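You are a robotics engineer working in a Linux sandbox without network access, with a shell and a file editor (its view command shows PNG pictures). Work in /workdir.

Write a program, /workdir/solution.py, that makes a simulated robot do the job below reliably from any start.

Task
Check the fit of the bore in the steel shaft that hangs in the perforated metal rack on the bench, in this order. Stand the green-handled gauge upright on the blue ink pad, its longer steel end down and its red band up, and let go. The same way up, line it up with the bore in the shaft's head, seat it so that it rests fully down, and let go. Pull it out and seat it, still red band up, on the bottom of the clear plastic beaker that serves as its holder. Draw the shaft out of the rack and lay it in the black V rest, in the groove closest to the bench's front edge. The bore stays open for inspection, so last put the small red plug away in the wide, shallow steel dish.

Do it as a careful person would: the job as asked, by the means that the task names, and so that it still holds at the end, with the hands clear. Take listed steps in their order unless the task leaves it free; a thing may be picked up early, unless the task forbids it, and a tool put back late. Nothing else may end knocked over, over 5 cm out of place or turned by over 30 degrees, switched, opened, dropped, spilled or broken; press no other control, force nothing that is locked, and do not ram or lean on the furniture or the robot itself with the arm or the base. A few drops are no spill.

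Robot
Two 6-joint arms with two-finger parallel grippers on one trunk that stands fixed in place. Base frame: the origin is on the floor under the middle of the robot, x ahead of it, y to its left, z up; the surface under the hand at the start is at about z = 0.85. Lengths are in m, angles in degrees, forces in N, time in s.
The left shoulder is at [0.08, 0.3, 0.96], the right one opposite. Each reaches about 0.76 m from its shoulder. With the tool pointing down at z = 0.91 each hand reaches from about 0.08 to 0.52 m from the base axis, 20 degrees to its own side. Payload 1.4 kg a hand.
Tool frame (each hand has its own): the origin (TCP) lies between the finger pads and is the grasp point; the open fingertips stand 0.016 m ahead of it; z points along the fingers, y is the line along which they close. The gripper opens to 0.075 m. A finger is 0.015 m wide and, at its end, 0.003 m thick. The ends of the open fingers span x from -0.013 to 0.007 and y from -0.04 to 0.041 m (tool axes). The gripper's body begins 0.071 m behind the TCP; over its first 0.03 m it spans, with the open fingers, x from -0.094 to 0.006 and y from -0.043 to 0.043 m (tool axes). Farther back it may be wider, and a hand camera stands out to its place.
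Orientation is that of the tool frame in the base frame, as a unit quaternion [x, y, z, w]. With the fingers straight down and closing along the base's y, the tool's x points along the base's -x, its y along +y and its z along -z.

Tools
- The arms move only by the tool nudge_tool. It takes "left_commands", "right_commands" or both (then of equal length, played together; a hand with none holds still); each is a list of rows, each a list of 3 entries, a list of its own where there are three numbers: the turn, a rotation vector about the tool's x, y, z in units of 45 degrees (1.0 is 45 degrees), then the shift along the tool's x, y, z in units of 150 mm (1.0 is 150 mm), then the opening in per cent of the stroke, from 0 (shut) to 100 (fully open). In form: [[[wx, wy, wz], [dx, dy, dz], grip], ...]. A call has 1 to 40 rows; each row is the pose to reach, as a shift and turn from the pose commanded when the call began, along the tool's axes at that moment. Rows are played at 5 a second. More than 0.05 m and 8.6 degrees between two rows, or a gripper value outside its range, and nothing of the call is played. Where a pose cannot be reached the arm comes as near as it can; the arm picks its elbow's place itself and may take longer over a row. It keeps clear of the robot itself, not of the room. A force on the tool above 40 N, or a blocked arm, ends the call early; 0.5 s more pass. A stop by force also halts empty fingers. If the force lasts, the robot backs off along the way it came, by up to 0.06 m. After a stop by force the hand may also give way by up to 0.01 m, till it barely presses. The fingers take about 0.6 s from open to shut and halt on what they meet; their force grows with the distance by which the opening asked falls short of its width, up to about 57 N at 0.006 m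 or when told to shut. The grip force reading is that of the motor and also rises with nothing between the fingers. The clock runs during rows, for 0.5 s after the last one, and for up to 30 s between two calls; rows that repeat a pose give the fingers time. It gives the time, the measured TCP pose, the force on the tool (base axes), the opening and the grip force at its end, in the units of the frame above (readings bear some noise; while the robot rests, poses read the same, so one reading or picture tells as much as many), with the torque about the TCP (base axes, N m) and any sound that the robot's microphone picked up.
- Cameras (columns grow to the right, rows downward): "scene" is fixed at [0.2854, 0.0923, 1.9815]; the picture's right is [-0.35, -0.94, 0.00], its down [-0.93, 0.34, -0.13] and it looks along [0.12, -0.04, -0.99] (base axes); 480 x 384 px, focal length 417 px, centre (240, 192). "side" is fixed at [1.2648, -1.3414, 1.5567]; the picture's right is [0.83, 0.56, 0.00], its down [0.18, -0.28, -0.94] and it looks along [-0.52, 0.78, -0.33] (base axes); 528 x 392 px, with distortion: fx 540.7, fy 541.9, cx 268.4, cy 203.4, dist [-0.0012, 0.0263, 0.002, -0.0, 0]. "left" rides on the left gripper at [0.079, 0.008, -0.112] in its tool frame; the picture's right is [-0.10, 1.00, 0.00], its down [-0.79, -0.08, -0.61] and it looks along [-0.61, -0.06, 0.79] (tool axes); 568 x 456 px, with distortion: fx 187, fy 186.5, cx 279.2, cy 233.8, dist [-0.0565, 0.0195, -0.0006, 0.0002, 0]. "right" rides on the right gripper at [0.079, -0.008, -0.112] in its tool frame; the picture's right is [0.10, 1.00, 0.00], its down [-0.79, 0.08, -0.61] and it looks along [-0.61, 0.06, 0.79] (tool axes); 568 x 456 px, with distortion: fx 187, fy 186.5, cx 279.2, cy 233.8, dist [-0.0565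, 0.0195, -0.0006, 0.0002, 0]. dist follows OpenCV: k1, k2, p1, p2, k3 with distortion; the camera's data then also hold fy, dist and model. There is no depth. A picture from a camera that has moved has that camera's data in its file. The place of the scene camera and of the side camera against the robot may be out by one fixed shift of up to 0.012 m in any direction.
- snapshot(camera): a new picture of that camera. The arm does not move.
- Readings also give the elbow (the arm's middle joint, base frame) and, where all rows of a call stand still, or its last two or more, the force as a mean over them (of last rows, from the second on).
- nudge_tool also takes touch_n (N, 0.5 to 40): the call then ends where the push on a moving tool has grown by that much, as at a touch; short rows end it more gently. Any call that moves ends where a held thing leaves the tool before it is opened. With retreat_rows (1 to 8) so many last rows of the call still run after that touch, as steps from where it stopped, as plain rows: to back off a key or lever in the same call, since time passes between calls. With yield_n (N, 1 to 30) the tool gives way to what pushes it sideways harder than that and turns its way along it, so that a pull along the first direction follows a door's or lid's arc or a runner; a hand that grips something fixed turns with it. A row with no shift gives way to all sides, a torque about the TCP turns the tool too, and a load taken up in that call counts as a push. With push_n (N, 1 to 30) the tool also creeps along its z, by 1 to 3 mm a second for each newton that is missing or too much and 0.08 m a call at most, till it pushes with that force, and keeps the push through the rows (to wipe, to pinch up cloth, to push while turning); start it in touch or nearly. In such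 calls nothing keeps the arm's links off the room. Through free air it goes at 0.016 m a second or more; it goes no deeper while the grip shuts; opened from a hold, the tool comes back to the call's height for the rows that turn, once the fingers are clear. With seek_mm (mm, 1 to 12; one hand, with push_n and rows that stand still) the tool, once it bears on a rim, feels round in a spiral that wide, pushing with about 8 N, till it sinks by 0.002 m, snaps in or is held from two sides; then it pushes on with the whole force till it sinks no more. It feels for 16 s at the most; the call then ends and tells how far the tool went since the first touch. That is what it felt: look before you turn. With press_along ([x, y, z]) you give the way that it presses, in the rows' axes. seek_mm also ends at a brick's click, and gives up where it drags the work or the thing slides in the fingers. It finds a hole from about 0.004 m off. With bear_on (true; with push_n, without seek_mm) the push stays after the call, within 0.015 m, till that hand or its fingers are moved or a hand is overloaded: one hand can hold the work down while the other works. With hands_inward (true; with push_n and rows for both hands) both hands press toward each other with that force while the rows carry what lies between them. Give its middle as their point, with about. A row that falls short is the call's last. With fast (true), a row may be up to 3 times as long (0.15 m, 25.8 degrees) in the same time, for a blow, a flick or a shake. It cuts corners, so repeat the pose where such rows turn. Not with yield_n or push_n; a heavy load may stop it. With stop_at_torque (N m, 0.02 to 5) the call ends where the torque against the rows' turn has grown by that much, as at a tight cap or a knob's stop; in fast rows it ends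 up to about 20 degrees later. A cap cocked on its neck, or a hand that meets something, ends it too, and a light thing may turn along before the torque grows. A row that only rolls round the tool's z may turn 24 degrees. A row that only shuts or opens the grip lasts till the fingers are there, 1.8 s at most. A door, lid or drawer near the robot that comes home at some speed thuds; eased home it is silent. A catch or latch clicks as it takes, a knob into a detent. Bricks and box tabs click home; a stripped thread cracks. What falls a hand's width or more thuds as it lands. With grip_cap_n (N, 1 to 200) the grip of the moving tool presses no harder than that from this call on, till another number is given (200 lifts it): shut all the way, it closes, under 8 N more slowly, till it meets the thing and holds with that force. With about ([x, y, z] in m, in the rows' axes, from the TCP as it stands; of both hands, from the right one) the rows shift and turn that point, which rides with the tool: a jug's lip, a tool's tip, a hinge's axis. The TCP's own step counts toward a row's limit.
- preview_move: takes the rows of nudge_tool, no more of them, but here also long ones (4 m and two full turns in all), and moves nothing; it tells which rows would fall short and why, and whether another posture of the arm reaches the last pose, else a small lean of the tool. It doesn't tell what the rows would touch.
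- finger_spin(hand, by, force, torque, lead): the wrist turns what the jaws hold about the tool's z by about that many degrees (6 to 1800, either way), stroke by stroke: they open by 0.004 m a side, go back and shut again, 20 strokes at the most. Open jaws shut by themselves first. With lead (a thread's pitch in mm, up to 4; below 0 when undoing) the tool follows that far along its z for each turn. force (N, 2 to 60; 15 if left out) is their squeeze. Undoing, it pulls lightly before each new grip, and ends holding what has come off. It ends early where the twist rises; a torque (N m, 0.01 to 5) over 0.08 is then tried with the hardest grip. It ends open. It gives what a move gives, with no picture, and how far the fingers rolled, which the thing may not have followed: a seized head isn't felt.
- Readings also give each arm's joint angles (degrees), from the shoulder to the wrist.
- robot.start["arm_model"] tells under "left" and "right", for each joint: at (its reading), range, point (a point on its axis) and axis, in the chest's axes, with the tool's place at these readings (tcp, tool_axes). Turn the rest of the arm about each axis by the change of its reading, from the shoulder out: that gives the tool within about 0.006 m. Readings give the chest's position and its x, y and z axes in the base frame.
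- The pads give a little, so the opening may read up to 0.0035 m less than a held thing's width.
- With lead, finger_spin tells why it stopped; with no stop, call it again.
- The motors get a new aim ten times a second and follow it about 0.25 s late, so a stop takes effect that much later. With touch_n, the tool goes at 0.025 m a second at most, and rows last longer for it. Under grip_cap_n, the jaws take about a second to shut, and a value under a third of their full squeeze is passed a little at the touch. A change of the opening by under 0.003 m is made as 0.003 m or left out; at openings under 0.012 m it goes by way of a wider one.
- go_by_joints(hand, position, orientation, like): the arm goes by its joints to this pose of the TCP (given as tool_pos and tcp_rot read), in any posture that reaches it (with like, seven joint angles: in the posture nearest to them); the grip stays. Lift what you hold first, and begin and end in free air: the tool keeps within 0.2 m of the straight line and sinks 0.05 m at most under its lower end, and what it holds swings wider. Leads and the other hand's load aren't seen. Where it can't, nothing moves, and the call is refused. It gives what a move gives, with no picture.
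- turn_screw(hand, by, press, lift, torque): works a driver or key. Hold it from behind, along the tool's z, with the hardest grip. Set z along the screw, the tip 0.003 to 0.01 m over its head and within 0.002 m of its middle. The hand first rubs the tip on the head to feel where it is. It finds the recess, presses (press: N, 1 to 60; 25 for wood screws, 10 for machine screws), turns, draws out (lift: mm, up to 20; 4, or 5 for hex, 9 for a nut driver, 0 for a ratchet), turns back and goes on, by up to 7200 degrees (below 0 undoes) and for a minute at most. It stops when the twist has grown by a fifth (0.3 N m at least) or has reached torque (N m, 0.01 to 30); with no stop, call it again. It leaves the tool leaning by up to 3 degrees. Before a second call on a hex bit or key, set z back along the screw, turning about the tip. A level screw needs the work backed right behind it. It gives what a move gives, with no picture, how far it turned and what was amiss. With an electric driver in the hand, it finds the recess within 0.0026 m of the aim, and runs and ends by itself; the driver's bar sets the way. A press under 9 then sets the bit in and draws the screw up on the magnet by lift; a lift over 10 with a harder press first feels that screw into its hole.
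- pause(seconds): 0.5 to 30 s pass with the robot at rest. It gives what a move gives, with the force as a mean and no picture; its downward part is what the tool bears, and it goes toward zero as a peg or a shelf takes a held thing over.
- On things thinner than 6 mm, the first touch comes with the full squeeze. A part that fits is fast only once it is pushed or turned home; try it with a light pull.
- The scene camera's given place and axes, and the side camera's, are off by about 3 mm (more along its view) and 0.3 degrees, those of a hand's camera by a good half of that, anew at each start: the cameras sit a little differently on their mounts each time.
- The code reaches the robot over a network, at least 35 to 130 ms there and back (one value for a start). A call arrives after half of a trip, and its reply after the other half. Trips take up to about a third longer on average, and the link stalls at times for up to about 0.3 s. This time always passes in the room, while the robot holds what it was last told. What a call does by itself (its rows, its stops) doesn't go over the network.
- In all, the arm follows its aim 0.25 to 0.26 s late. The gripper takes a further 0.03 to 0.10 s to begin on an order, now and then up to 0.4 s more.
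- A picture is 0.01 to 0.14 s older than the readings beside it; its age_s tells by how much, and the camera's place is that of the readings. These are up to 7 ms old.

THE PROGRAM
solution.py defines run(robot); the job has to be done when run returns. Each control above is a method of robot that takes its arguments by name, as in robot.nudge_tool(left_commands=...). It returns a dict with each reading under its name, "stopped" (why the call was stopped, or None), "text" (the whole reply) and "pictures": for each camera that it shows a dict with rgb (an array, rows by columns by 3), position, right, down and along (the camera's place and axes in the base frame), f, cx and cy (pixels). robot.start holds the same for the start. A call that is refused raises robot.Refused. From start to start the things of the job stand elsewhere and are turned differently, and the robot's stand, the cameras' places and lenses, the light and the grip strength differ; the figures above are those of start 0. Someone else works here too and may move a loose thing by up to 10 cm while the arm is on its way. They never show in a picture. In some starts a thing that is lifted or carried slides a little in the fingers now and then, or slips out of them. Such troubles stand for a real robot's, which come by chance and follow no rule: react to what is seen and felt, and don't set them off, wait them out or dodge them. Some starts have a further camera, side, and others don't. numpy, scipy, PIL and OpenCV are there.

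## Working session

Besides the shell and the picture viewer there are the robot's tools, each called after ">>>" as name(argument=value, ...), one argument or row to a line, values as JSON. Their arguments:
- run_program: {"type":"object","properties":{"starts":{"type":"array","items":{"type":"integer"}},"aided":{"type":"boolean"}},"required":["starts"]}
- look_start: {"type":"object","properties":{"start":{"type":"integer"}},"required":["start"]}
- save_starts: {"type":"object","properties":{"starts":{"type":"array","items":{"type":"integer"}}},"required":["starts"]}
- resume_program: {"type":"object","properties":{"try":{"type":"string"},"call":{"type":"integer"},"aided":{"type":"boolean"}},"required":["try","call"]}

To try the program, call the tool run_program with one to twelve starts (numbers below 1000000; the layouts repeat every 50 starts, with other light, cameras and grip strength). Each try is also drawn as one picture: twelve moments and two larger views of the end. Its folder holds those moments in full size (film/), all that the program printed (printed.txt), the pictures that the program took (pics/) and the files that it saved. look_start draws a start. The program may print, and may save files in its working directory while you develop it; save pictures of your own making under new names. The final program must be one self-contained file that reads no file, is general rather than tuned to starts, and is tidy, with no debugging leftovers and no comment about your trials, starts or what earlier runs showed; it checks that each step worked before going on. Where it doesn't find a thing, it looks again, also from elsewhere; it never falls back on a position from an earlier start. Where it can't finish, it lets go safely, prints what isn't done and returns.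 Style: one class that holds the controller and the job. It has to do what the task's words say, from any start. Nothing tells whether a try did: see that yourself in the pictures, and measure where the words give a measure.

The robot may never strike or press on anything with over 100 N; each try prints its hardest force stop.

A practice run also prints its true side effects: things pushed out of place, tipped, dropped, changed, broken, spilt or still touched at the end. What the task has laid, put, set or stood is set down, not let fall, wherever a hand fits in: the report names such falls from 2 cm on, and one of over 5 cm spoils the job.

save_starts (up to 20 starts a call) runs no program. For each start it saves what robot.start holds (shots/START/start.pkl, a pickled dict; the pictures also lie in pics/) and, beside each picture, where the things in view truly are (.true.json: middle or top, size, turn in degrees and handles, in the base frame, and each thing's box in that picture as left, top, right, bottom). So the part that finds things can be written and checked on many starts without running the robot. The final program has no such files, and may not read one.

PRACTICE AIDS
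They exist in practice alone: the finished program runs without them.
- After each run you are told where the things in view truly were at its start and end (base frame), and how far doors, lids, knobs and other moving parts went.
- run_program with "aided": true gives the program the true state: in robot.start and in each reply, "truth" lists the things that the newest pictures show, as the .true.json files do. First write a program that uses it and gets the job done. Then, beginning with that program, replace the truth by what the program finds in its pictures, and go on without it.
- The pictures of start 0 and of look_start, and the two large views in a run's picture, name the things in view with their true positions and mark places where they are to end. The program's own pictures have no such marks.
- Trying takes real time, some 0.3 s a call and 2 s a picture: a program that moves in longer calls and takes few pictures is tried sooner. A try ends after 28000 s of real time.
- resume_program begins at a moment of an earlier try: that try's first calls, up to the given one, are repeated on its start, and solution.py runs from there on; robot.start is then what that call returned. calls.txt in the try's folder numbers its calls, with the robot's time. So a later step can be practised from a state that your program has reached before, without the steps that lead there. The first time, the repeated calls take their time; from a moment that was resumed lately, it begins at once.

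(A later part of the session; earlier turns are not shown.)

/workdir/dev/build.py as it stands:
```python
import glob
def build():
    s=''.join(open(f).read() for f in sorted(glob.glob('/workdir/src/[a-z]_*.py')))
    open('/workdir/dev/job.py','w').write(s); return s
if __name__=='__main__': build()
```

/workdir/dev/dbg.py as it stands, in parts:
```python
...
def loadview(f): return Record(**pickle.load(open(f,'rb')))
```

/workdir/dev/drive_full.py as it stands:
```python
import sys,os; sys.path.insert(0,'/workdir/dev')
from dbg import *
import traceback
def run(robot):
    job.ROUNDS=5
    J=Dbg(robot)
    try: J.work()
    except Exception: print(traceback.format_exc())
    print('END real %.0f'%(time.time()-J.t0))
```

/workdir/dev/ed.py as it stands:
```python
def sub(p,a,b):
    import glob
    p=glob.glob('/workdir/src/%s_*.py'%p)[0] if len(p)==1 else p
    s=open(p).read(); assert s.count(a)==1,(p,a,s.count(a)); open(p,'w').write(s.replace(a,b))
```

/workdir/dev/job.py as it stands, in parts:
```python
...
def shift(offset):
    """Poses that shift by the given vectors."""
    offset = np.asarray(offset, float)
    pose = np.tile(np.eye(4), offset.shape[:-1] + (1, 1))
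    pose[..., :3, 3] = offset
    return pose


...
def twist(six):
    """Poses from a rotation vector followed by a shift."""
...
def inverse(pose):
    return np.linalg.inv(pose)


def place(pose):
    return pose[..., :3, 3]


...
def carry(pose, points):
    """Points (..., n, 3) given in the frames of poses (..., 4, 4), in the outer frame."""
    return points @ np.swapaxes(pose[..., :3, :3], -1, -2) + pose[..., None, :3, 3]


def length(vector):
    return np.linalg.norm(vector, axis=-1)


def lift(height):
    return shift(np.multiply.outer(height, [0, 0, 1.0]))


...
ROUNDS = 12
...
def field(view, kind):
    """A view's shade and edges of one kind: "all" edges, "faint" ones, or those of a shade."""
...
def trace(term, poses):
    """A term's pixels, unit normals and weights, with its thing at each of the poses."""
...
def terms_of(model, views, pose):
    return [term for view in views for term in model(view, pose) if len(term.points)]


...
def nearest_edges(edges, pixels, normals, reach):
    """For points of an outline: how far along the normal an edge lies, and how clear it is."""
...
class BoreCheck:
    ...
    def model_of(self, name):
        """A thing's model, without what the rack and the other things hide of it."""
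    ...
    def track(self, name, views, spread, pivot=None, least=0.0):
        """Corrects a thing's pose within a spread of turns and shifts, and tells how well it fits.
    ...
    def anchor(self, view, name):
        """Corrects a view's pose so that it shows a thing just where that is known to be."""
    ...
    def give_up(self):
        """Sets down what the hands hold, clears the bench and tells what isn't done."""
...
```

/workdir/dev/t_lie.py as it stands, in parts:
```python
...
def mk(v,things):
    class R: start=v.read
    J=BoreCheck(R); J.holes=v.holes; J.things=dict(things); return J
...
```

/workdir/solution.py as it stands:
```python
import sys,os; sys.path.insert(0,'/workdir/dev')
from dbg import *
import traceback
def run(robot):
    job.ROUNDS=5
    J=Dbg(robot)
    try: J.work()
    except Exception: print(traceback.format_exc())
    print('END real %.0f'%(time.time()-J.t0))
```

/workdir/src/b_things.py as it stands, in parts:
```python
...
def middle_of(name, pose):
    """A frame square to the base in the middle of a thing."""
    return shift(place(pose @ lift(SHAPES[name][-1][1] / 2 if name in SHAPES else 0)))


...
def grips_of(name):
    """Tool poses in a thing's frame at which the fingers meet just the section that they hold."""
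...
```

View /workdir/v/a.png

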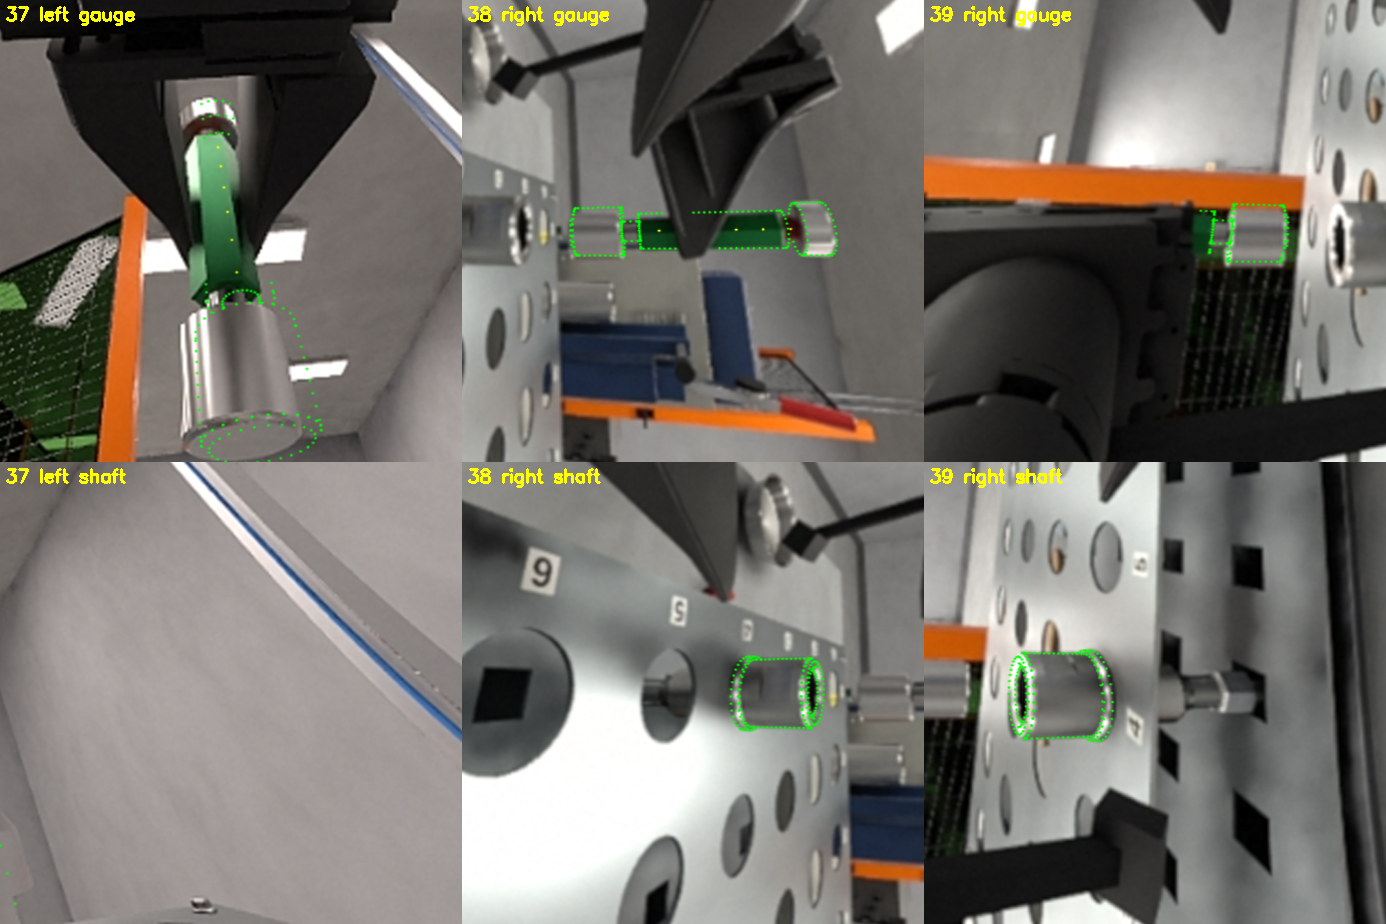

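```bash
cd /workdir/dev; export OMP_NUM_THREADS=1; cat > t_sh4.py <<'E'
from t_lie import *
import re
def refine2(terms, moved, found, spread):
    terms = [term for term in terms if term.directions is not None and term.kind != "streak"]
    for reach in (4, 3, 2.5, 2, 2):
        rows = []
        for term in terms:
            poses = moved(found + np.vstack([0 * spread, np.diag(spread / 100)]),term)
            pixels, normals, weights = trace(term, poses)
            slopes = 100 * ((pixels[1:] - pixels[0]) * normals[0]).sum(-1).T
            leeway = (term.kind == "green") * 0.001 * term.view.focal[0] / length(
                carry(poses[0], term.points) - place(term.view.pose)).mean()
            misses, clear = nearest_edges(field(term.view, term.kind), pixels[0], normals[0], reach + leeway)
            rows.append((slopes, misses, clear * weights[0] * (np.abs(slopes).max(1) < 200), np.full(len(misses), 0.25 * reach + 2 * leeway)))
        slopes, misses, weights, scales = map(np.concatenate, zip(*rows))
        step = np.zeros(len(spread))
        for _ in range(4):
            trust = weights / (1 + ((misses - slopes @ step) / scales) ** 2)
            step = np.linalg.solve(slopes.T @ (slopes * trust[:, None]) + np.eye(len(spread)), slopes.T @ (trust * misses) - found / spread)
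        found = found + step * spread
    return found
def joint(J,vs,pivot):
    terms=[]
    for name in 'gauge','shaft':
        for k,v in enumerate(vs):
            for t in terms_of(J.model_of(name),[v],J.things[name]): t.name=name; t.k=k; terms.append(t)
    def g(tr): return pivot@twist(tr[...,:6])@inverse(pivot)@J.things['gauge']
    def moved(tr,t): return shift(tr[:,6+3*t.k:9+3*t.k])@(g(tr) if t.name=='gauge' else J.things['shaft'])
    sp=np.r_[[1*DEG]*3,[0.003]*(3+3*len(vs))]
    f=refine2(terms,moved,0*sp,sp); return g(f),f
def measure(J,vs,tool):
    q=0
    for spread in (0, 0, 0, 5, 3, 4), (1, 5, 1, 5, 2, 4), (2, 15, 2, 15, 4, 12):
        q=J.track('gauge',vs,spread,tool,1.15*q) or q
    return J.things['gauge']
for run in sys.argv[1:]:
    log=open('/workdir/runs/%s/log.txt'%run).read()
    for m in re.finditer(r'track shaft \[(\d+)\].*\n track shaft \[(\d+)\].*\n track shaft \[(\d+)\].*\n track gauge',log):
        ns=[int(x) for x in m.groups()]
        L=lambda: [loadview(glob.glob('/workdir/runs/%s/v%03d_*.pkl'%(run,n))[0]) for n in ns]
        vs=L(); v=vs[-1]; hand=vs[0].camera; J=mk(v,v.things); g0=J.things['gauge']
        w=[sum(t.weights.sum() for t in terms_of(J.model_of('shaft'),[x],J.things['shaft'])) for x in vs]
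        ok=[J.anchor(x,'shaft') for x in vs]; va=[x for x,k in zip(vs,ok) if k]
        true=v.T[TN['gauge']]['c']-v.T['steel shaft']['c']; sh=place(J.things['shaft']@lift(.09))
        e=lambda p: '%s/%.1f'%(mm(place(p@lift(.0685))-sh-true),np.arccos(p[2,2])/DEG)
        p=measure(J,va,v.tools[hand]); pj,f=joint(J,va,middle_of('gauge',p))
        J.things['gauge']=g0; p2=measure(J,[x for x in va if x.camera!=hand],v.tools[hand])
        print(run[4:],ns,'w%.0f'%w[0],'all',e(p),'joint',e(pj),'others',e(p2),'true tilt',v.T[TN['gauge']]['tilt'])
E
python t_sh4.py 032_start38 032_start5 032_start7 032_start20 032_start12 031_start0 031_start3 031_start5 031_start12 | sed 's/  */ /g; s/\[ /[/g'
```

```text
start38 [16, 17, 18] w60 all [-0.9 0.1 -1.7]/0.2 joint [-0.7 -0.7 -1.4]/1.7 others [0.5 2.3 -2.2]/1.8 true tilt 2
start5 [20, 21, 22] w0 all [0.4 -0.9 0.3]/0.2 joint [0.1 0.7 0.6]/1.0 others [0.4 -0.9 0.3]/0.2 true tilt 1
start7 [15, 16, 17] w85 all [-0.7 0.7 -0.1]/0.4 joint [-1.5 2.3 0.7]/2.6 others [-1. 1.6 0. ]/0.4 true tilt 1
start20 [37, 38, 39] w138 all [-2.4 -0.3 -1.5]/0.2 joint [-2.6 0.1 -1.7]/0.6 others [-2.4 -1.5 -1.9]/0.2 true tilt 1
start20 [44, 45, 46] w137 all [-0.5 0.2 -1.9]/0.2 joint [0.1 1.3 -1.4]/0.9 others [-0.5 0.3 -1.4]/0.2 true tilt 1
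start12 [15, 16, 17] w0 all [0.1 1.1 -0.5]/3.0 joint [-0.1 0.7 0.7]/3.1 others [0.1 1.1 -0.5]/3.0 true tilt 3
start12 [18, 19, 20] w0 all [0.1 0.3 -2.3]/0.3 joint [-0. 1. -0.9]/0.5 others [0.1 0.3 -2.3]/0.3 true tilt 0
start0 [15, 16, 17] w0 all [-0.2 0.3 -0.5]/0.3 joint [-0.5 -3.4 -1.1]/0.8 others [-0.2 0.3 -0.5]/0.3 true tilt 1
start3 [14, 15, 16] w65 all [-0.7 0.5 -0.8]/0.5 joint [-0.6 0.1 -0.3]/0.2 others [-0.8 0.5 -0.6]/0.5 true tilt 1
start5 [22, 23, 24] w0 all [-1.6 1.1 -0.9]/0.3 joint [-3.1 1. 1.8]/0.6 others [-1.6 1.1 -0.9]/0.3 true tilt 1
start12 [14, 15, 16] w0 all [-0.1 1.3 -1.1]/0.4 joint [-0.2 0.4 -0.1]/1.2 others [-0.1 1.3 -1.1]/0.4 true tilt 1
start12 [17, 18, 19] w0 all [0. 1.6 -1.3]/0.3 joint [-0.2 2.3 -0.7]/1.3 others [0. 1.6 -1.3]/0.3 true tilt 1
```

```bash
cd /workdir/dev; export OMP_NUM_THREADS=1; python - <<'E'
from ed import sub
sub('f','''        """A cost and the stances that bring a thing to a target; four, if it changes hands."""
        grips, holder = grips_of(name), self.holder(name)
''','''        """A cost and the stances that bring a thing to a target; four, if it changes hands.

        After setbacks, chance has a growing say in the grips, so that a failure isn't repeated.
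        """
        grips, holder = grips_of(name), self.holder(name)
        grips.cost += 0.6 * self.setbacks * self.random.random(len(grips.cost))
''')
sub('d','''        self.done = set()
''','''        self.done = set()
        self.setbacks = 0
''')
sub('g','''        for attempt in range(ROUNDS):
            try:
                if attempt == 0:
''','''        for attempt in range(ROUNDS):
            try:
                if attempt == 0:
''')
sub('g','''                print(f"Setback: {setback}.")
        self.give_up()
''','''                print(f"Setback: {setback}.")
                self.setbacks += 1
        self.give_up()
''')
E
python build.py; sed -i 's/ROUNDS=5/ROUNDS=6/' drive_full.py; cp drive_full.py ../solution.py; rm -rf ../runs/01* ../runs/02[0-4]*; df -h /workdir | tail -1
```

```text
/dev/vda        252G  3.1G   79G   4% /
```

>>> run_program(
  starts=[1,2,4,6,8,9,47,15],
  aided=true,
)

```text
start 1: the program ran to its end; ended at 769 s after 364 calls; force stops 0; side effects: plug gauge is still touched; picture: runs/033_start1/film.png
truly, at the start (base frame, m): green plug gauge middle [0.447, -0.02, 0.863], turned -90.0 degrees; ink pad top [0.501, -0.293, 0.864], turned 145.0 degrees; shaft bore at A4 top [0.65, 0.032, 0.999], turned -90.0 degrees; beaker top [0.391, -0.133, 0.854], turned -51.0 degrees; steel shaft middle [0.65, 0.032, 0.948], turned -16.0 degrees; black V rest front groove top [0.61, -0.3, 0.868], turned -90.0 degrees; red bore plug middle [0.437, 0.055, 0.867], turned -84.0 degrees; steel parts dish middle [0.389, 0.259, 0.871], turned 8.0 degrees; ink pad middle [0.48, -0.323, 0.858], turned 145.0 degrees; plastic beaker middle [0.391, -0.133, 0.893], turned -51.0 degrees; right bench drawer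 middle [0.483, -0.429, 0.74], slid to 0.0 (shut 0.0, open 0.34); left bench drawer middle [0.483, 0.47, 0.74], slid to 0.0 (shut 0.0, open 0.34); leak tester start button middle [0.61, 0.528, 0.886], slid to -0.0 (shut 0.0, open 0.004); leak tester power switch middle [0.607, 0.577, 0.879], turned to 0.0 degrees (shut 0.0, open 90.0); route card middle [0.66, -0.65, 0.85], turned -86.0 degrees
truly, at the end (base frame, m): green plug gauge middle [0.386, -0.167, 1.032], turned -10.0 degrees; ink pad top [0.501, -0.293, 0.864], turned 145.0 degrees; shaft bore at A4 top [0.65, 0.032, 0.999], turned -91.0 degrees; beaker top [0.391, -0.133, 0.854], turned -51.0 degrees; steel shaft middle [0.65, 0.032, 0.948], turned -17.0 degrees; black V rest front groove top [0.61, -0.3, 0.868], turned -90.0 degrees; red bore plug middle [0.442, 0.072, 0.867], turned -91.0 degrees; steel parts dish middle [0.389, 0.259, 0.871], turned 8.0 degrees; plastic beaker middle [0.391, -0.133, 0.893], turned -51.0 degrees; ink pad middle [0.48, -0.323, 0.858], turned 145.0 degrees
truly, parts that move: right bench drawer slides from 0 (shut) to 340 (open) mm: 0 at the start, 0 to 0 on the way, 0 at the end; left bench drawer slides from 0 (shut) to 340 (open) mm: 0 at the start, 0 to 0 on the way, 0 at the end; leak tester start button slides from 0 (shut) to 4 (open) mm: -0 at the start, -0 to -0 on the way, -0 at the end; leak tester power switch turns from 0 (shut) to 90 (open) degrees: 0 at the start, 0 to 0 on the way, 0 at the end; clamp wedge bolt slides from 0 (shut) to 72 (open) mm: 0 at the start, 0 to 0 on the way, 0 at the end; red sealing clamp turns from 0 (shut) to 100 (open) degrees: 100 at the start, 100 to 100 on the way, 100 at the end

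start 2: the program ran to its end; ended at 518 s after 330 calls; force stops 0; side effects: none; picture: runs/033_start2/film.png
truly, at the start (base frame, m): green plug gauge middle [0.497, -0.02, 0.863], turned -90.0 degrees; ink pad top [0.491, -0.33, 0.864], turned 43.0 degrees; shaft bore at A4 top [0.7, 0.032, 0.999], turned -90.0 degrees; beaker top [0.531, -0.128, 0.854], turned 135.0 degrees; steel shaft middle [0.7, 0.032, 0.948], turned -16.0 degrees; black V rest front groove top [0.66, -0.3, 0.868], turned -90.0 degrees; red bore plug middle [0.5, 0.069, 0.867], turned -139.0 degrees; steel parts dish middle [0.576, 0.286, 0.871], turned 115.0 degrees; ink pad middle [0.466, -0.303, 0.858], turned 43.0 degrees; plastic beaker middle [0.531, -0.128, 0.893], turned 135.0 degrees; right bench drawer middle [0.533, -0.429, 0.74], slid to 0.0 (shut 0.0, open 0.34); left bench drawer middle [0.533, 0.47, 0.74], slid to 0.0 (shut 0.0, open 0.34); leak tester start button middle [0.66, 0.528, 0.886], slid to -0.0 (shut 0.0, open 0.004); leak tester power switch middle [0.657, 0.577, 0.879], turned to 0.0 degrees (shut 0.0, open 90.0)
truly, at the end (base frame, m): green plug gauge middle [0.529, -0.127, 0.922], turned 103.0 degrees; ink pad top [0.491, -0.33, 0.864], turned 43.0 degrees; shaft bore at A4 top [0.66, -0.349, 0.888], turned 180.0 degrees; beaker top [0.531, -0.128, 0.854], turned 135.0 degrees; steel shaft middle [0.66, -0.298, 0.888], turned -180.0 degrees; black V rest front groove top [0.66, -0.3, 0.868], turned -90.0 degrees; red bore plug middle [0.578, 0.284, 0.881], turned -114.0 degrees; steel parts dish middle [0.576, 0.286, 0.871], turned 115.0 degrees; ink pad middle [0.466, -0.303, 0.858], turned 43.0 degrees
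truly, parts that move: right bench drawer slides from 0 (shut) to 340 (open) mm: 0 at the start, 0 to 0 on the way, 0 at the end; left bench drawer slides from 0 (shut) to 340 (open) mm: 0 at the start, 0 to 0 on the way, 0 at the end; leak tester start button slides from 0 (shut) to 4 (open) mm: -0 at the start, -0 to -0 on the way, -0 at the end; leak tester power switch turns from 0 (shut) to 90 (open) degrees: 0 at the start, 0 to 0 on the way, 0 at the end; clamp wedge bolt slides from 0 (shut) to 72 (open) mm: 0 at the start, 0 to 0 on the way, 0 at the end; red sealing clamp turns from 0 (shut) to 100 (open) degrees: 100 at the start, 100 to 100 on the way, 100 at the end

start 4: the program ran to its end; ended at 657 s after 359 calls; force stops 0; side effects: none; picture: runs/033_start4/film.png
truly, at the start (base frame, m): green plug gauge middle [0.447, -0.02, 0.863], turned -90.0 degrees; ink pad top [0.469, -0.275, 0.864], turned 135.0 degrees; shaft bore at A4 top [0.65, 0.032, 0.999], turned -90.0 degrees; beaker top [0.384, -0.114, 0.854], turned -48.0 degrees; steel shaft middle [0.65, 0.032, 0.948], turned -16.0 degrees; black V rest front groove top [0.61, -0.3, 0.868], turned -90.0 degrees; red bore plug middle [0.554, 0.176, 0.867], turned 24.0 degrees; steel parts dish middle [0.396, 0.286, 0.871], turned -139.0 degrees; ink pad middle [0.443, -0.301, 0.858], turned 135.0 degrees; plastic beaker middle [0.384, -0.114, 0.893], turned -48.0 degrees; right bench drawer middle [0.483, -0.429, 0.74], slid to 0.0 (shut 0.0, open 0.34); left bench drawer middle [0.483, 0.47, 0.74], slid to 0.0 (shut 0.0, open 0.34); leak tester start button middle [0.61, 0.528, 0.886], slid to -0.0 (shut 0.0, open 0.004); leak tester power switch middle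 [0.607, 0.577, 0.879], turned to 0.0 degrees (shut 0.0, open 90.0); route card middle [0.66, -0.65, 0.85], turned -86.0 degrees
truly, at the end (base frame, m): green plug gauge middle [0.378, -0.116, 0.922], turned 59.0 degrees; ink pad top [0.469, -0.275, 0.864], turned 135.0 degrees; shaft bore at A4 top [0.61, -0.347, 0.888], turned 178.0 degrees; beaker top [0.384, -0.114, 0.854], turned -48.0 degrees; steel shaft middle [0.61, -0.296, 0.888], turned 180.0 degrees; black V rest front groove top [0.61, -0.3, 0.868], turned -90.0 degrees; red bore plug middle [0.397, 0.285, 0.881], turned -11.0 degrees; steel parts dish middle [0.396, 0.286, 0.871], turned -139.0 degrees; leak tester start button middle [0.61, 0.528, 0.886], slid to -0.0 (shut 0.0, open 0.004); leak tester power switch middle [0.607, 0.577, 0.879], turned to 0.0 degrees (shut 0.0, open 90.0); ink pad middle [0.443, -0.301, 0.858], turned 135.0 degrees
truly, parts that move: right bench drawer slides from 0 (shut) to 340 (open) mm: 0 at the start, 0 to 0 on the way, 0 at the end; left bench drawer slides from 0 (shut) to 340 (open) mm: 0 at the start, 0 to 0 on the way, 0 at the end; leak tester start button slides from 0 (shut) to 4 (open) mm: -0 at the start, -0 to -0 on the way, -0 at the end; leak tester power switch turns from 0 (shut) to 90 (open) degrees: 0 at the start, 0 to 0 on the way, 0 at the end; clamp wedge bolt slides from 0 (shut) to 72 (open) mm: 0 at the start, 0 to 0 on the way, 0 at the end; red sealing clamp turns from 0 (shut) to 100 (open) degrees: 100 at the start, 100 to 100 on the way, 100 at the end

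start 6: the program ran to its end; ended at 540 s after 319 calls; force stops 0; side effects: none; picture: runs/033_start6/film.png
truly, at the start (base frame, m): green plug gauge middle [0.497, -0.02, 0.863], turned -90.0 degrees; ink pad top [0.551, -0.343, 0.864], turned 99.0 degrees; shaft bore at A4 top [0.7, 0.032, 0.999], turned -90.0 degrees; beaker top [0.569, -0.164, 0.854], turned 56.0 degrees; steel shaft middle [0.7, 0.032, 0.948], turned -16.0 degrees; black V rest front groove top [0.66, -0.3, 0.868], turned -90.0 degrees; red bore plug middle [0.614, 0.115, 0.867], turned -73.0 degrees; steel parts dish middle [0.564, 0.322, 0.871], turned -79.0 degrees; ink pad middle [0.515, -0.348, 0.858], turned 99.0 degrees; plastic beaker middle [0.569, -0.164, 0.893], turned 56.0 degrees; right bench drawer middle [0.533, -0.429, 0.74], slid to 0.0 (shut 0.0, open 0.34); left bench drawer middle [0.533, 0.47, 0.74], slid to 0.0 (shut 0.0, open 0.34); leak tester start button middle [0.66, 0.528, 0.886], slid to -0.0 (shut 0.0, open 0.004); leak tester power switch middle [0.657, 0.577, 0.879], turned to 0.0 degrees (shut 0.0, open 90.0)
truly, at the end (base frame, m): green plug gauge middle [0.569, -0.163, 0.922], turned 151.0 degrees; ink pad top [0.551, -0.343, 0.864], turned 99.0 degrees; shaft bore at A4 top [0.66, -0.347, 0.888], turned 180.0 degrees; beaker top [0.569, -0.164, 0.854], turned 56.0 degrees; steel shaft middle [0.66, -0.296, 0.888], turned 180.0 degrees; black V rest front groove top [0.66, -0.3, 0.868], turned -90.0 degrees; red bore plug middle [0.565, 0.323, 0.881], turned -92.0 degrees; steel parts dish middle [0.564, 0.322, 0.871], turned -79.0 degrees; ink pad middle [0.515, -0.348, 0.858], turned 99.0 degrees
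truly, parts that move: right bench drawer slides from 0 (shut) to 340 (open) mm: 0 at the start, 0 to 0 on the way, 0 at the end; left bench drawer slides from 0 (shut) to 340 (open) mm: 0 at the start, 0 to 0 on the way, 0 at the end; leak tester start button slides from 0 (shut) to 4 (open) mm: -0 at the start, -0 to -0 on the way, -0 at the end; leak tester power switch turns from 0 (shut) to 90 (open) degrees: 0 at the start, 0 to 0 on the way, 0 at the end; clamp wedge bolt slides from 0 (shut) to 72 (open) mm: 0 at the start, 0 to 0 on the way, 0 at the end

start 8: the program ran to its end; ended at 551 s after 304 calls; force stops 0; side effects: none; picture: runs/033_start8/film.png
truly, at the start (base frame, m): green plug gauge middle [0.447, -0.07, 0.863], turned -90.0 degrees; ink pad top [0.523, -0.425, 0.864], turned 92.0 degrees; shaft bore at A4 top [0.65, -0.018, 0.999], turned -90.0 degrees; beaker top [0.528, -0.217, 0.854], turned -159.0 degrees; steel shaft middle [0.65, -0.018, 0.948], turned -16.0 degrees; black V rest front groove top [0.61, -0.35, 0.868], turned -90.0 degrees; red bore plug middle [0.501, 0.061, 0.867], turned -165.0 degrees; steel parts dish middle [0.389, 0.256, 0.871], turned -17.0 degrees; plastic beaker middle [0.528, -0.217, 0.893], turned -159.0 degrees; ink pad middle [0.487, -0.426, 0.858], turned 92.0 degrees; left bench drawer middle [0.483, 0.42, 0.74], slid to 0.0 (shut 0.0, open 0.34); right bench drawer middle [0.483, -0.479, 0.74], slid to 0.0 (shut 0.0, open 0.34); leak tester start button middle [0.61, 0.478, 0.886], slid to -0.0 (shut 0.0, open 0.004); leak tester power switch middle [0.607, 0.527, 0.879], turned to 0.0 degrees (shut 0.0, open 90.0)
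truly, at the end (base frame, m): green plug gauge middle [0.533, -0.213, 0.922], turned 159.0 degrees; ink pad top [0.523, -0.425, 0.864], turned 92.0 degrees; shaft bore at A4 top [0.61, -0.394, 0.888], turned -180.0 degrees; beaker top [0.528, -0.217, 0.854], turned -159.0 degrees; steel shaft middle [0.61, -0.343, 0.888], turned -180.0 degrees; black V rest front groove top [0.61, -0.35, 0.868], turned -90.0 degrees; red bore plug middle [0.389, 0.257, 0.881], turned -143.0 degrees; steel parts dish middle [0.389, 0.256, 0.871], turned -17.0 degrees; ink pad middle [0.487, -0.426, 0.858], turned 92.0 degrees; leak tester power switch middle [0.607, 0.527, 0.879], turned to 0.0 degrees (shut 0.0, open 90.0); leak tester start button middle [0.61, 0.478, 0.886], slid to -0.0 (shut 0.0, open 0.004); laser marker door middle [0.69, 0.709, 1.061], turned to 0.0 degrees (shut 0.0, open 115.0)
truly, parts that move: left bench drawer slides from 0 (shut) to 340 (open) mm: 0 at the start, 0 to 0 on the way, 0 at the end; right bench drawer slides from 0 (shut) to 340 (open) mm: 0 at the start, 0 to 0 on the way, 0 at the end; leak tester start button slides from 0 (shut) to 4 (open) mm: -0 at the start, -0 to -0 on the way, -0 at the end; leak tester power switch turns from 0 (shut) to 90 (open) degrees: 0 at the start, 0 to 0 on the way, 0 at the end; laser marker door turns from 0 (shut) to 115 (open) degrees: 0 at the start, 0 to 0 on the way, 0 at the end; clamp wedge bolt slides from 0 (shut) to 72 (open) mm: 0 at the start, 0 to 0 on the way, 0 at the end; red sealing clamp turns from 0 (shut) to 100 (open) degrees: 100 at the start, 100 to 100 on the way, 100 at the end

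start 9: the program ran to its end; ended at 482 s after 274 calls; force stops 0; side effects: none; picture: runs/033_start9/film.png
truly, at the start (base frame, m): green plug gauge middle [0.447, -0.02, 0.863], turned -90.0 degrees; ink pad top [0.443, -0.251, 0.864], turned 163.0 degrees; shaft bore at A4 top [0.65, 0.032, 0.999], turned -90.0 degrees; beaker top [0.534, -0.093, 0.854], turned 13.0 degrees; steel shaft middle [0.65, 0.032, 0.948], turned -16.0 degrees; black V rest front groove top [0.61, -0.3, 0.868], turned -90.0 degrees; red bore plug middle [0.402, 0.082, 0.867], turned -136.0 degrees; steel parts dish middle [0.482, 0.347, 0.871], turned 91.0 degrees; ink pad middle [0.433, -0.286, 0.858], turned 163.0 degrees; right bench drawer middle [0.483, -0.429, 0.74], slid to 0.0 (shut 0.0, open 0.34); plastic beaker middle [0.534, -0.093, 0.893], turned 13.0 degrees; left bench drawer middle [0.483, 0.47, 0.74], slid to 0.0 (shut 0.0, open 0.34); leak tester start button middle [0.61, 0.528, 0.886], slid to -0.0 (shut 0.0, open 0.004); leak tester power switch middle [0.607, 0.577, 0.879], turned to 0.0 degrees (shut 0.0, open 90.0); route card middle [0.66, -0.65, 0.85], turned -86.0 degrees
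truly, at the end (base frame, m): green plug gauge middle [0.529, -0.086, 0.922], turned -141.0 degrees; ink pad top [0.443, -0.251, 0.864], turned 163.0 degrees; shaft bore at A4 top [0.61, -0.347, 0.888], turned -180.0 degrees; beaker top [0.534, -0.093, 0.854], turned 13.0 degrees; steel shaft middle [0.61, -0.296, 0.888], turned -180.0 degrees; black V rest front groove top [0.61, -0.3, 0.868], turned -90.0 degrees; red bore plug middle [0.481, 0.345, 0.881], turned -98.0 degrees; steel parts dish middle [0.482, 0.347, 0.871], turned 91.0 degrees; leak tester start button middle [0.61, 0.528, 0.886], slid to -0.0 (shut 0.0, open 0.004); leak tester power switch middle [0.607, 0.577, 0.879], turned to 0.0 degrees (shut 0.0, open 90.0); ink pad middle [0.433, -0.286, 0.858], turned 163.0 degrees
truly, parts that move: right bench drawer slides from 0 (shut) to 340 (open) mm: 0 at the start, 0 to 0 on the way, 0 at the end; left bench drawer slides from 0 (shut) to 340 (open) mm: 0 at the start, 0 to 0 on the way, 0 at the end; leak tester start button slides from 0 (shut) to 4 (open) mm: -0 at the start, -0 to -0 on the way, -0 at the end; leak tester power switch turns from 0 (shut) to 90 (open) degrees: 0 at the start, 0 to 0 on the way, 0 at the end; clamp wedge bolt slides from 0 (shut) to 72 (open) mm: 0 at the start, 0 to 0 on the way, 0 at the end; red sealing clamp turns from 0 (shut) to 100 (open) degrees: 100 at the start, 100 to 100 on the way, 100 at the end

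start 47: the program ran to its end; ended at 778 s after 429 calls; force stops 0; side effects: none; picture: runs/033_start47/film.png
truly, at the start (base frame, m): green plug gauge middle [0.547, -0.02, 0.863], turned -90.0 degrees; ink pad top [0.448, -0.391, 0.864], turned -69.0 degrees; shaft bore at A4 top [0.75, 0.032, 0.999], turned -90.0 degrees; beaker top [0.489, -0.116, 0.854], turned -68.0 degrees; steel shaft middle [0.75, 0.032, 0.948], turned -16.0 degrees; black V rest front groove top [0.71, -0.3, 0.868], turned -90.0 degrees; red bore plug middle [0.68, -0.071, 0.867], turned 166.0 degrees; steel parts dish middle [0.591, 0.338, 0.871], turned 26.0 degrees; ink pad middle [0.482, -0.378, 0.858], turned -69.0 degrees; plastic beaker middle [0.489, -0.116, 0.893], turned -68.0 degrees; right bench drawer middle [0.583, -0.429, 0.74], slid to 0.0 (shut 0.0, open 0.34); left bench drawer middle [0.583, 0.47, 0.74], slid to 0.0 (shut 0.0, open 0.34); leak tester start button middle [0.71, 0.528, 0.886], slid to -0.0 (shut 0.0, open 0.004); leak tester power switch middle [0.707, 0.577, 0.879], turned to 0.0 degrees (shut 0.0, open 90.0)
truly, at the end (base frame, m): green plug gauge middle [0.489, -0.118, 0.922], turned 173.0 degrees; ink pad top [0.448, -0.391, 0.864], turned -69.0 degrees; shaft bore at A4 top [0.71, -0.346, 0.888], turned 180.0 degrees; beaker top [0.489, -0.116, 0.854], turned -68.0 degrees; steel shaft middle [0.71, -0.295, 0.888], turned 180.0 degrees; black V rest front groove top [0.71, -0.3, 0.868], turned -90.0 degrees; red bore plug middle [0.59, 0.336, 0.881], turned -118.0 degrees; steel parts dish middle [0.591, 0.338, 0.871], turned 26.0 degrees; ink pad middle [0.482, -0.378, 0.858], turned -69.0 degrees
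truly, parts that move: right bench drawer slides from 0 (shut) to 340 (open) mm: 0 at the start, 0 to 0 on the way, 0 at the end; left bench drawer slides from 0 (shut) to 340 (open) mm: 0 at the start, 0 to 0 on the way, 0 at the end; leak tester start button slides from 0 (shut) to 4 (open) mm: -0 at the start, -0 to -0 on the way, -0 at the end; leak tester power switch turns from 0 (shut) to 90 (open) degrees: 0 at the start, 0 to 0 on the way, 0 at the end; clamp wedge bolt slides from 0 (shut) to 72 (open) mm: 0 at the start, 0 to 0 on the way, 0 at the end

start 15: the program ran to its end; ended at 697 s after 261 calls; force stops 0; side effects: plug gauge is still touched; picture: runs/033_start15/film.png
truly, at the start (base frame, m): green plug gauge middle [0.497, -0.07, 0.863], turned -90.0 degrees; ink pad top [0.56, -0.501, 0.864], turned 2.0 degrees; shaft bore at A4 top [0.7, -0.018, 0.999], turned -90.0 degrees; beaker top [0.442, -0.31, 0.854], turned 128.0 degrees; steel shaft middle [0.7, -0.018, 0.948], turned -16.0 degrees; black V rest front groove top [0.66, -0.35, 0.868], turned -90.0 degrees; red bore plug middle [0.622, 0.044, 0.867], turned 81.0 degrees; steel parts dish middle [0.488, 0.247, 0.871], turned 12.0 degrees; plastic beaker middle [0.442, -0.31, 0.893], turned 128.0 degrees; left bench drawer middle [0.533, 0.42, 0.74], slid to 0.0 (shut 0.0, open 0.34); ink pad middle [0.559, -0.465, 0.858], turned 2.0 degrees; right bench drawer middle [0.533, -0.479, 0.74], slid to 0.0 (shut 0.0, open 0.34); leak tester start button middle [0.66, 0.478, 0.886], slid to -0.0 (shut 0.0, open 0.004); leak tester power switch middle [0.657, 0.527, 0.879], turned to 0.0 degrees (shut 0.0, open 90.0)
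truly, at the end (base frame, m): green plug gauge middle [0.698, -0.019, 1.106], turned 150.0 degrees; ink pad top [0.56, -0.501, 0.864], turned 2.0 degrees; shaft bore at A4 top [0.7, -0.018, 0.999], turned -90.0 degrees; beaker top [0.442, -0.31, 0.854], turned 128.0 degrees; steel shaft middle [0.7, -0.018, 0.948], turned -16.0 degrees; black V rest front groove top [0.66, -0.35, 0.868], turned -90.0 degrees; red bore plug middle [0.622, 0.044, 0.867], turned 81.0 degrees; steel parts dish middle [0.488, 0.247, 0.871], turned 12.0 degrees; plastic beaker middle [0.442, -0.31, 0.893], turned 128.0 degrees; clamp wedge bolt middle [0.87, 0.34, 1.138], slid to 0.0 (shut 0.0, open 0.072); ink pad middle [0.559, -0.465, 0.858], turned 2.0 degrees; wire brush middle [1.06, 0.05, 0.87], turned -87.0 degrees; inspection stamp middle [0.955, -0.305, 0.887], turned -90.0 degrees
truly, parts that move: left bench drawer slides from 0 (shut) to 340 (open) mm: 0 at the start, 0 to 0 on the way, 0 at the end; right bench drawer slides from 0 (shut) to 340 (open) mm: 0 at the start, 0 to 0 on the way, 0 at the end; leak tester start button slides from 0 (shut) to 4 (open) mm: -0 at the start, -0 to -0 on the way, -0 at the end; leak tester power switch turns from 0 (shut) to 90 (open) degrees: 0 at the start, 0 to 0 on the way, 0 at the end; clamp wedge bolt slides from 0 (shut) to 72 (open) mm: 0 at the start, 0 to 0 on the way, 0 at the end; red sealing clamp turns from 0 (shut) to 100 (open) degrees: 100 at the start, 100 to 100 on the way, 100 at the end; kitchen scale tare button slides from 0 (shut) to 2 (open) mm: -0 at the start, -0 to -0 on the way, -0 at the end
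```

```bash
cd /workdir; PAT='^Setback\|^All\|^Not\|Error\|look_closer\|^END' W=130 dev/ls_ 033
```

```text
#### 033_start1 #364 t768.7
 > look_closer gauge
Setback: a move ended early: stopped in row 7 (right hand): the held thing left the tool; the commanded pose is now the measured o
Setback: the gauge doesn't go down.
Setback: a move ended early: stopped in row 34 (right hand): the held thing left the tool; the commanded pose is now the measured 
Setback: a move ended early: stopped (left hand): the held thing left the tool; the commanded pose is now the measured one.
Setback: a move ended early: stopped (left hand): the held thing left the tool; the commanded pose is now the measured one.
 > look_closer beaker
 > look_closer beaker
Setback: the left arm can't reach.
Setback: no grip serves to move the gauge.
Setback: no grip serves to move the gauge.
Setback: no grip serves to move the gauge.
Not done: seat the gauge in the beaker.
Not done: lay the shaft in the V rest's front groove.
Not done: put the plug in the dish.
END real 1139
#### 033_start15 #260 t694.9
Setback: the gauge isn't where it was.
Setback: the gauge isn't seen in the right hand.
 > look_closer beaker
Setback: the gauge isn't seen in the right hand.
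 > look_closer beaker
 > look_closer shaft
Setback: a move ended early: stopped (right hand): the held thing left the tool; the commanded pose is now the measured one.
 > look_closer shaft
 > look_closer gauge
Setback: a move ended early: stopped (right hand): the held thing left the tool; the commanded pose is now the measured one.
 > look_closer gauge
Setback: a move ended early: stopped in row 8 (left hand): the arm was blocked; the commanded pose is now the measured one.
Setback: a move ended early: stopped in row 3 (left hand): the arm was blocked; the commanded pose is now the measured one.
Setback: a move ended early: stopped in row 3 (left hand): the arm was blocked; the commanded pose is now the measured one.
Setback: a move ended early: stopped in row 3 (left hand): the arm was blocked; the commanded pose is now the measured one.
Not done: seat the gauge in the shaft's bore.
Not done: seat the gauge in the beaker.
Not done: lay the shaft in the V rest's front groove.
Not done: put the plug in the dish.
END real 997
#### 033_start2 #330 t517.8
All steps are done.
END real 789
#### 033_start4 #359 t656.6
Setback: the gauge isn't where it was.
Setback: a move ended early: stopped (right hand): the held thing left the tool; the commanded pose is now the measured one.
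All steps are done.
END real 994
#### 033_start47 #429 t777.8
Setback: a move ended early: stopped (left hand): the held thing left the tool; the commanded pose is now the measured one.
 > look_closer gauge
 > look_closer gauge
All steps are done.
END real 1182
#### 033_start6 #319 t539.5
All steps are done.
END real 790
#### 033_start8 #304 t550.7
 > look_closer gauge
 > look_closer beaker
 > look_closer beaker
 > look_closer gauge
All steps are done.
END real 811
#### 033_start9 #274 t482.4
 > look_closer beaker
 > look_closer gauge
All steps are done.
END real 720
```

```bash
cd /workdir; cat > dev/drops <<'E'
#!/bin/bash
# drops RUN... : the lines before each loss
for r in "$@"; do echo "#### $r"; grep -a -v "look\|sight\|locate\|no better\| track\|  > " /workdir/runs/$r/log.txt | awk -v B=${B:-4} '/^PLAN/{p=$0} {a[NR]=$0} /!!.*left the/{print p; for(i=NR-B;i<=NR;i++) print a[i]; getline; getline; getline x; print x}' | sed 's/  */ /g; s/\[ /[/g; s/ \]/]/g; s/ dq \[[^]]*\]//; s/a move ended early: //; s/the held thing.*//; s/ q5[ -]*[0-9]* q6[ -]*[0-9]*//g' | cut -c1-130; done
E
chmod +x dev/drops; dev/drops 033_start1 033_start15 033_start4 033_start47; grep -a "locate gauge" runs/033_start{1,15,4,47}/log.txt | sed 's/  */ /g' | cut -c6-140
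```

```text
#### 033_start1
PLAN gauge pad c2.0 r:pad g 90 l 160 p 20 0.9s
 #39 t112.8 r n0 at [415.1 -24.9 905.9] miss [-0.9 -0.3 -3.4] gap 20.4 w2.6 T[441 -26 898]/89
 #40 t113.6 r n0 at [417.9 -24.3 910.2] miss [1.9 0.3 1.] gap 20.4 w3.5 T[443 -25 903]/90
 #41 t114.6 r n2 at [417. -24.1 910.5] miss [0.9 0.5 1.3] gap 20.4 w2.6 T[443 -25 903]/90
PLAN gauge pad c2.0 r:pad g 90 l 160 p 20 0.9s
 #42 !! nudge_tool stopped in row 7 (right hand): 
 #44 t120.7 r n0 at [447.8 -52.9 925.9] miss [-0.1 0.2 -0.] gap 0.0 w0.0 
PLAN gauge bore c2.0 r:bore g132 l 0 p 0 0.7s
 #172 t352.6 l n13 at [373. 354.2 1080.3] miss [-2.3 -0.5 0.3] gap 75.0 w0.0 
 #173 t353.4 l n1 at [372.9 354.2 1080.4] miss [-2.4 -0.5 0.4] gap 75.0 w0.0 
 #175 t358.9 l n17 at [279.5 558.3 1152.5] miss [-0.5 -1.7 2.4] gap 75.0 w0.0 
PLAN gauge bore c2.0 r:bore g132 l 0 p 0 0.7s
 #176 !! nudge_tool stopped in row 34 (right hand): 
 #178 t371.0 r n0 at [669.7 -39.9 1235.2] miss [0.1 -0.3 -0.1] gap 0.0 w0.0 
PLAN gauge beaker c3.7 l:bore g128 l 0 p -0 | l:beaker g128 l 0 p 0 1.6s
 #256 t537.9 l n0 at [656.5 18.3 1131.8] miss [0.4 0.4 -3.8] gap 25.2 w3.9 T[644 20 1068]/1
 #257 t538.7 l n0 at [656.1 17.7 1133.9] miss [0.6 -0.2 -2.4] gap 25.2 w4.2 T[645 20 1069]/1
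 #258 t539.5 l n0 at [656. 17.3 1133.6] miss [0.5 -0.6 -4.6] gap 25.2 w3.6 T[645 20 1069]/1
 #259 t540.4 l n0 at [654.2 18.1 1159.6] miss [-1.1 0.4 21.4] gap 26.0 w3.9 T[645 23 1068]/0
 #260 !! go_by_joints stopped (left hand): 
 #262 t542.6 r n0 at [279.4 -558.1 1151.4] miss [0.1 0.1 -0.1] gap 58.0 w0.0 
PLAN gauge beaker c2.8 l:bore g128 l 0 p -0 | l:beaker g128 l 0 p 0 1.6s
 #289 t611.3 l n5 at [653.9 22.9 1130.4] miss [0.6 1.2 2.7] gap 25.6 w2.6 T[645 23 1068]/0
 #290 t612.2 l n0 at [654.2 23. 1133.9] miss [0.4 0.1 -0.7] gap 25.6 w3.6 T[645 23 1071]/0
 #291 t613.0 l n0 at [653.5 22.7 1134.5] miss [-0.4 -0.2 -4.1] gap 25.6 w3.6 T[645 23 1071]/0
 #292 t613.8 l n0 at [655.9 21.5 1155.7] miss [2.2 -1.2 17.1] gap 26.7 w3.9 T[645 23 1067]/0
 #293 !! go_by_joints stopped (left hand): 
 #295 t616.1 r n0 at [279.4 -560.6 1154.4] miss [0. -0.1 -0.] gap 75.0 w0.0 
#### 033_start15
PLAN gauge bore c7.4 r:pad g128 l 10 p 10 | r:air g128 l 10 p 10 | l:air g 68 l -10 p-10 | l:bore g 68 l -10 p-10 2.5s
 #142 t383.0 r n10 at [562.7 -505.1 986.7] miss [-1.3 1. -1.6] gap 67.5 w0.0 
 #143 t384.4 r n3 at [563.3 -505.3 985.6] miss [-0.7 0.8 -2.7] gap 26.9 w0.0 
 #144 t386.1 r n5 at [563.6 -505.3 986.4] miss [-0.4 0.8 -1.9] gap 26.9 w2.6 T[563 -507 933]/0
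 #145 t386.9 r n0 at [561.9 -504.3 1000.8] miss [-1.6 1. -5.7] gap 26.9 w2.6 T[561 -506 946]/1
 #146 !! go_by_joints stopped (right hand): 
 #148 t390.0 r n0 at [567.1 -506.9 1038.] miss [-0.1 -0.1 0.] gap 0.0 w0.0 
PLAN gauge bore c8.4 r:pad g133 l 40 p 40 | r:air g133 l 40 p 40 | l:air g 67 l 0 p -0 | l:bore g 67 l 0 p -0 2.8s
 #184 t504.9 r n10 at [556.1 -498.9 995.4] miss [0. 0.9 -1.] gap 67.5 w0.0 
 #185 t506.5 r n3 at [556.8 -499.4 995.6] miss [0.7 0.4 -0.8] gap 26.5 w0.0 
 #186 t508.2 r n5 at [558.1 -500.3 997.2] miss [2.1 -0.5 0.7] gap 26.5 w2.6 T[564 -504 933]/0
 #187 t509.1 r n0 at [559.9 -500.2 1020.3] miss [3.3 -0.9 2.7] gap 27.3 w2.6 T[559 -500 932]/0
 #188 !! go_by_joints stopped (right hand): 
 #190 t511.5 r n0 at [561.3 -501.4 1022.] miss [-0.1 -0.3 -0.1] gap 0.0 w0.0 
#### 033_start4
PLAN gauge pad c7.0 r:bench g 62 l 140 p 50 | r:pad g 62 l 140 p 40 3.7s
 #63 t173.3 r n2 at [503.5 62.3 869.1] miss [1.3 -0.2 0.5] gap 52.1 w0.0 
 #64 t174.8 r n3 at [504.2 63.7 867.7] miss [2. 1.2 -0.8] gap 20.5 w0.0 
 #65 t176.4 r n5 at [504.9 63.3 868.4] miss [2.7 0.8 -0.1] gap 20.5 w2.6 T[496 65 864]/90
 #66 t177.3 r n0 at [504.2 63.9 888.5] miss [0. 0.2 -0.2] gap 20.5 w2.6 T[495 64 884]/90
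 #67 !! go_by_joints stopped (right hand): 
 #69 t180.3 r n0 at [506.9 66.3 911.4] miss [-0.1 0.2 -0.1] gap 0.0 w0.0 
#### 033_start47
PLAN shaft rest c12.9 l:rack g160 l -10 p-10 | l:air g160 l -10 p-10 | r:air g 92 l -10 p-10 | r:rest g 92 l -10 p 44 1.6s
 #201 t359.1 l n0 at [750.3 36.7 1022.1] miss [0.4 -0.5 3.6] gap 42.8 w9.0 T[755 33 948]/0
 #202 t359.9 l n0 at [750.7 36.8 1022.3] miss [0.8 -0.5 3.8] gap 42.8 w9.0 T[755 33 948]/0
 #203 t360.7 l n0 at [750.1 37.5 1026.8] miss [0.8 0.7 -16.2] gap 42.8 w9.0 T[754 34 949]/1
 #204 t361.5 l n0 at [749.8 37.3 1034.6] miss [0.6 0.5 -12.9] gap 42.8 w9.0 T[755 34 958]/0
 #205 !! go_by_joints stopped (left hand): 
 #207 t364.3 r n0 at [280.6 -556.9 1153.6] miss [0.1 0.4 0.2] gap 67.6 w0.0 
033_start1/log.txt: locate gauge False [509. -29. 864.] err [-1.2 -0.1 0.7] tilt 90.0 true 90 bench q [0.39 0.39 0.39 0.38] n 25 39s
033_start1/log.txt: locate gauge True [539. 10. 864.] err [-0.9 0.7 -0.3] tilt 90.0 true 90 bench q [0.45 0.45 0.31 0.15] n 5 3s
033_start1/log.txt: locate gauge True [426. -35. 864.] err [-1.4 -0.1 -0.3] tilt 90.0 true 90 bench q [0.46 0.45 0.36 0.31] n 5 3s
033_start1/log.txt: locate gauge True [644. 24. 999.] err [-0.6 -0.2 0.5] tilt 0.0 true 0 bore q [0.56] n 1 1s
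033_start1/log.txt: locate gauge True [644. 25. 999.] err [-1.4 0.8 0.5] tilt 0.0 true 0 bore q [0.58] n 1 1s
033_start15/log.txt: locate gauge True [568. -76. 864.] err [ 0.5 -0.1 0.7] tilt 90.0 true 90 bench q [0.45 0.45 0.45 0.33] n 4 12s
033_start15/log.txt: locate gauge True [486. -90. 864.] err [-0.2 -0.6 -0.3] tilt 90.0 true 90 bench q [0.42 0.35 0.03 0.02] n 5 4s
033_start15/log.txt: locate gauge False [ 562. -508. 864.] err [-1.3 -3.2 0.5] tilt 0.0 true 0 pad q [0.33 0.32 0.29 0.24] n 26 13s
033_start15/log.txt: locate gauge False [ 566. -512. 864.] err [ 3.5 -5.9 0.4] tilt 4.7 true 0 pad q [0.39 0.33 0.16 0.15] n 26 13s
033_start4/log.txt: locate gauge True [517. -20. 864.] err [-0.8 0.6 0.7] tilt 90.0 true 90 bench q [0.43 0.43 0.31 0.18] n 4 10s
033_start4/log.txt: locate gauge True [564. 50. 864.] err [ 0.9 -0.1 -0.3] tilt 90.0 true 90 bench q [0.44 0.35 0.26 0.25] n 5 3s
033_start4/log.txt: locate gauge True [569. 53. 863.] err [-0.5 0.3 -0.9] tilt 90.0 true 90 bench q [0.46] n 1 1s
033_start4/log.txt: locate gauge True [ 385. -114. 852.] err [ 2.9 1.7 -1.4] tilt 1.5 true 0 beaker q [0.39 0.37 0.19 0.19] n 8 4s
033_start47/log.txt: locate gauge True [624. -18. 864.] err [0.7 0.6 0.7] tilt 90.0 true 90 bench q [0.39 0.29 0.23 0.19] n 4 6s
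033_start47/log.txt: locate gauge False [ 498. -114. 854.] err [1.7 1.7 0.5] tilt 0.0 true 0 beaker q [0.37 0.37 0.37 0.37] n 26 13s
033_start47/log.txt: locate gauge False [ 498. -115. 854.] err [1.9 1.4 0.5] tilt 0.0 true 0 beaker q [0.38 0.38 0.38 0.37] n 26 13s
```

```bash
cd /workdir/runs/033_start1; ls | grep -v "^[vst][0-9]"; sed -n 250,262p calls.txt | cut -c1-220; ls pics | head -3; cat printed.txt | head -5
```

```text
calls.txt
data.pkl
film
film.png
log.txt
pics
printed.txt
solution.py
250 529.5 s nudge_tool
251 529.6 s snapshot
252 533.1 s nudge_tool
253 534.7 s nudge_tool
254 536.3 s nudge_tool
255 537.1 s go_by_joints
256 537.9 s go_by_joints
257 538.7 s go_by_joints
258 539.5 s go_by_joints
259 540.4 s go_by_joints
260 541.0 s go_by_joints
261 541.8 s go_by_joints
262 542.6 s go_by_joints
000_left.json
000_left.png
000_right.json
```

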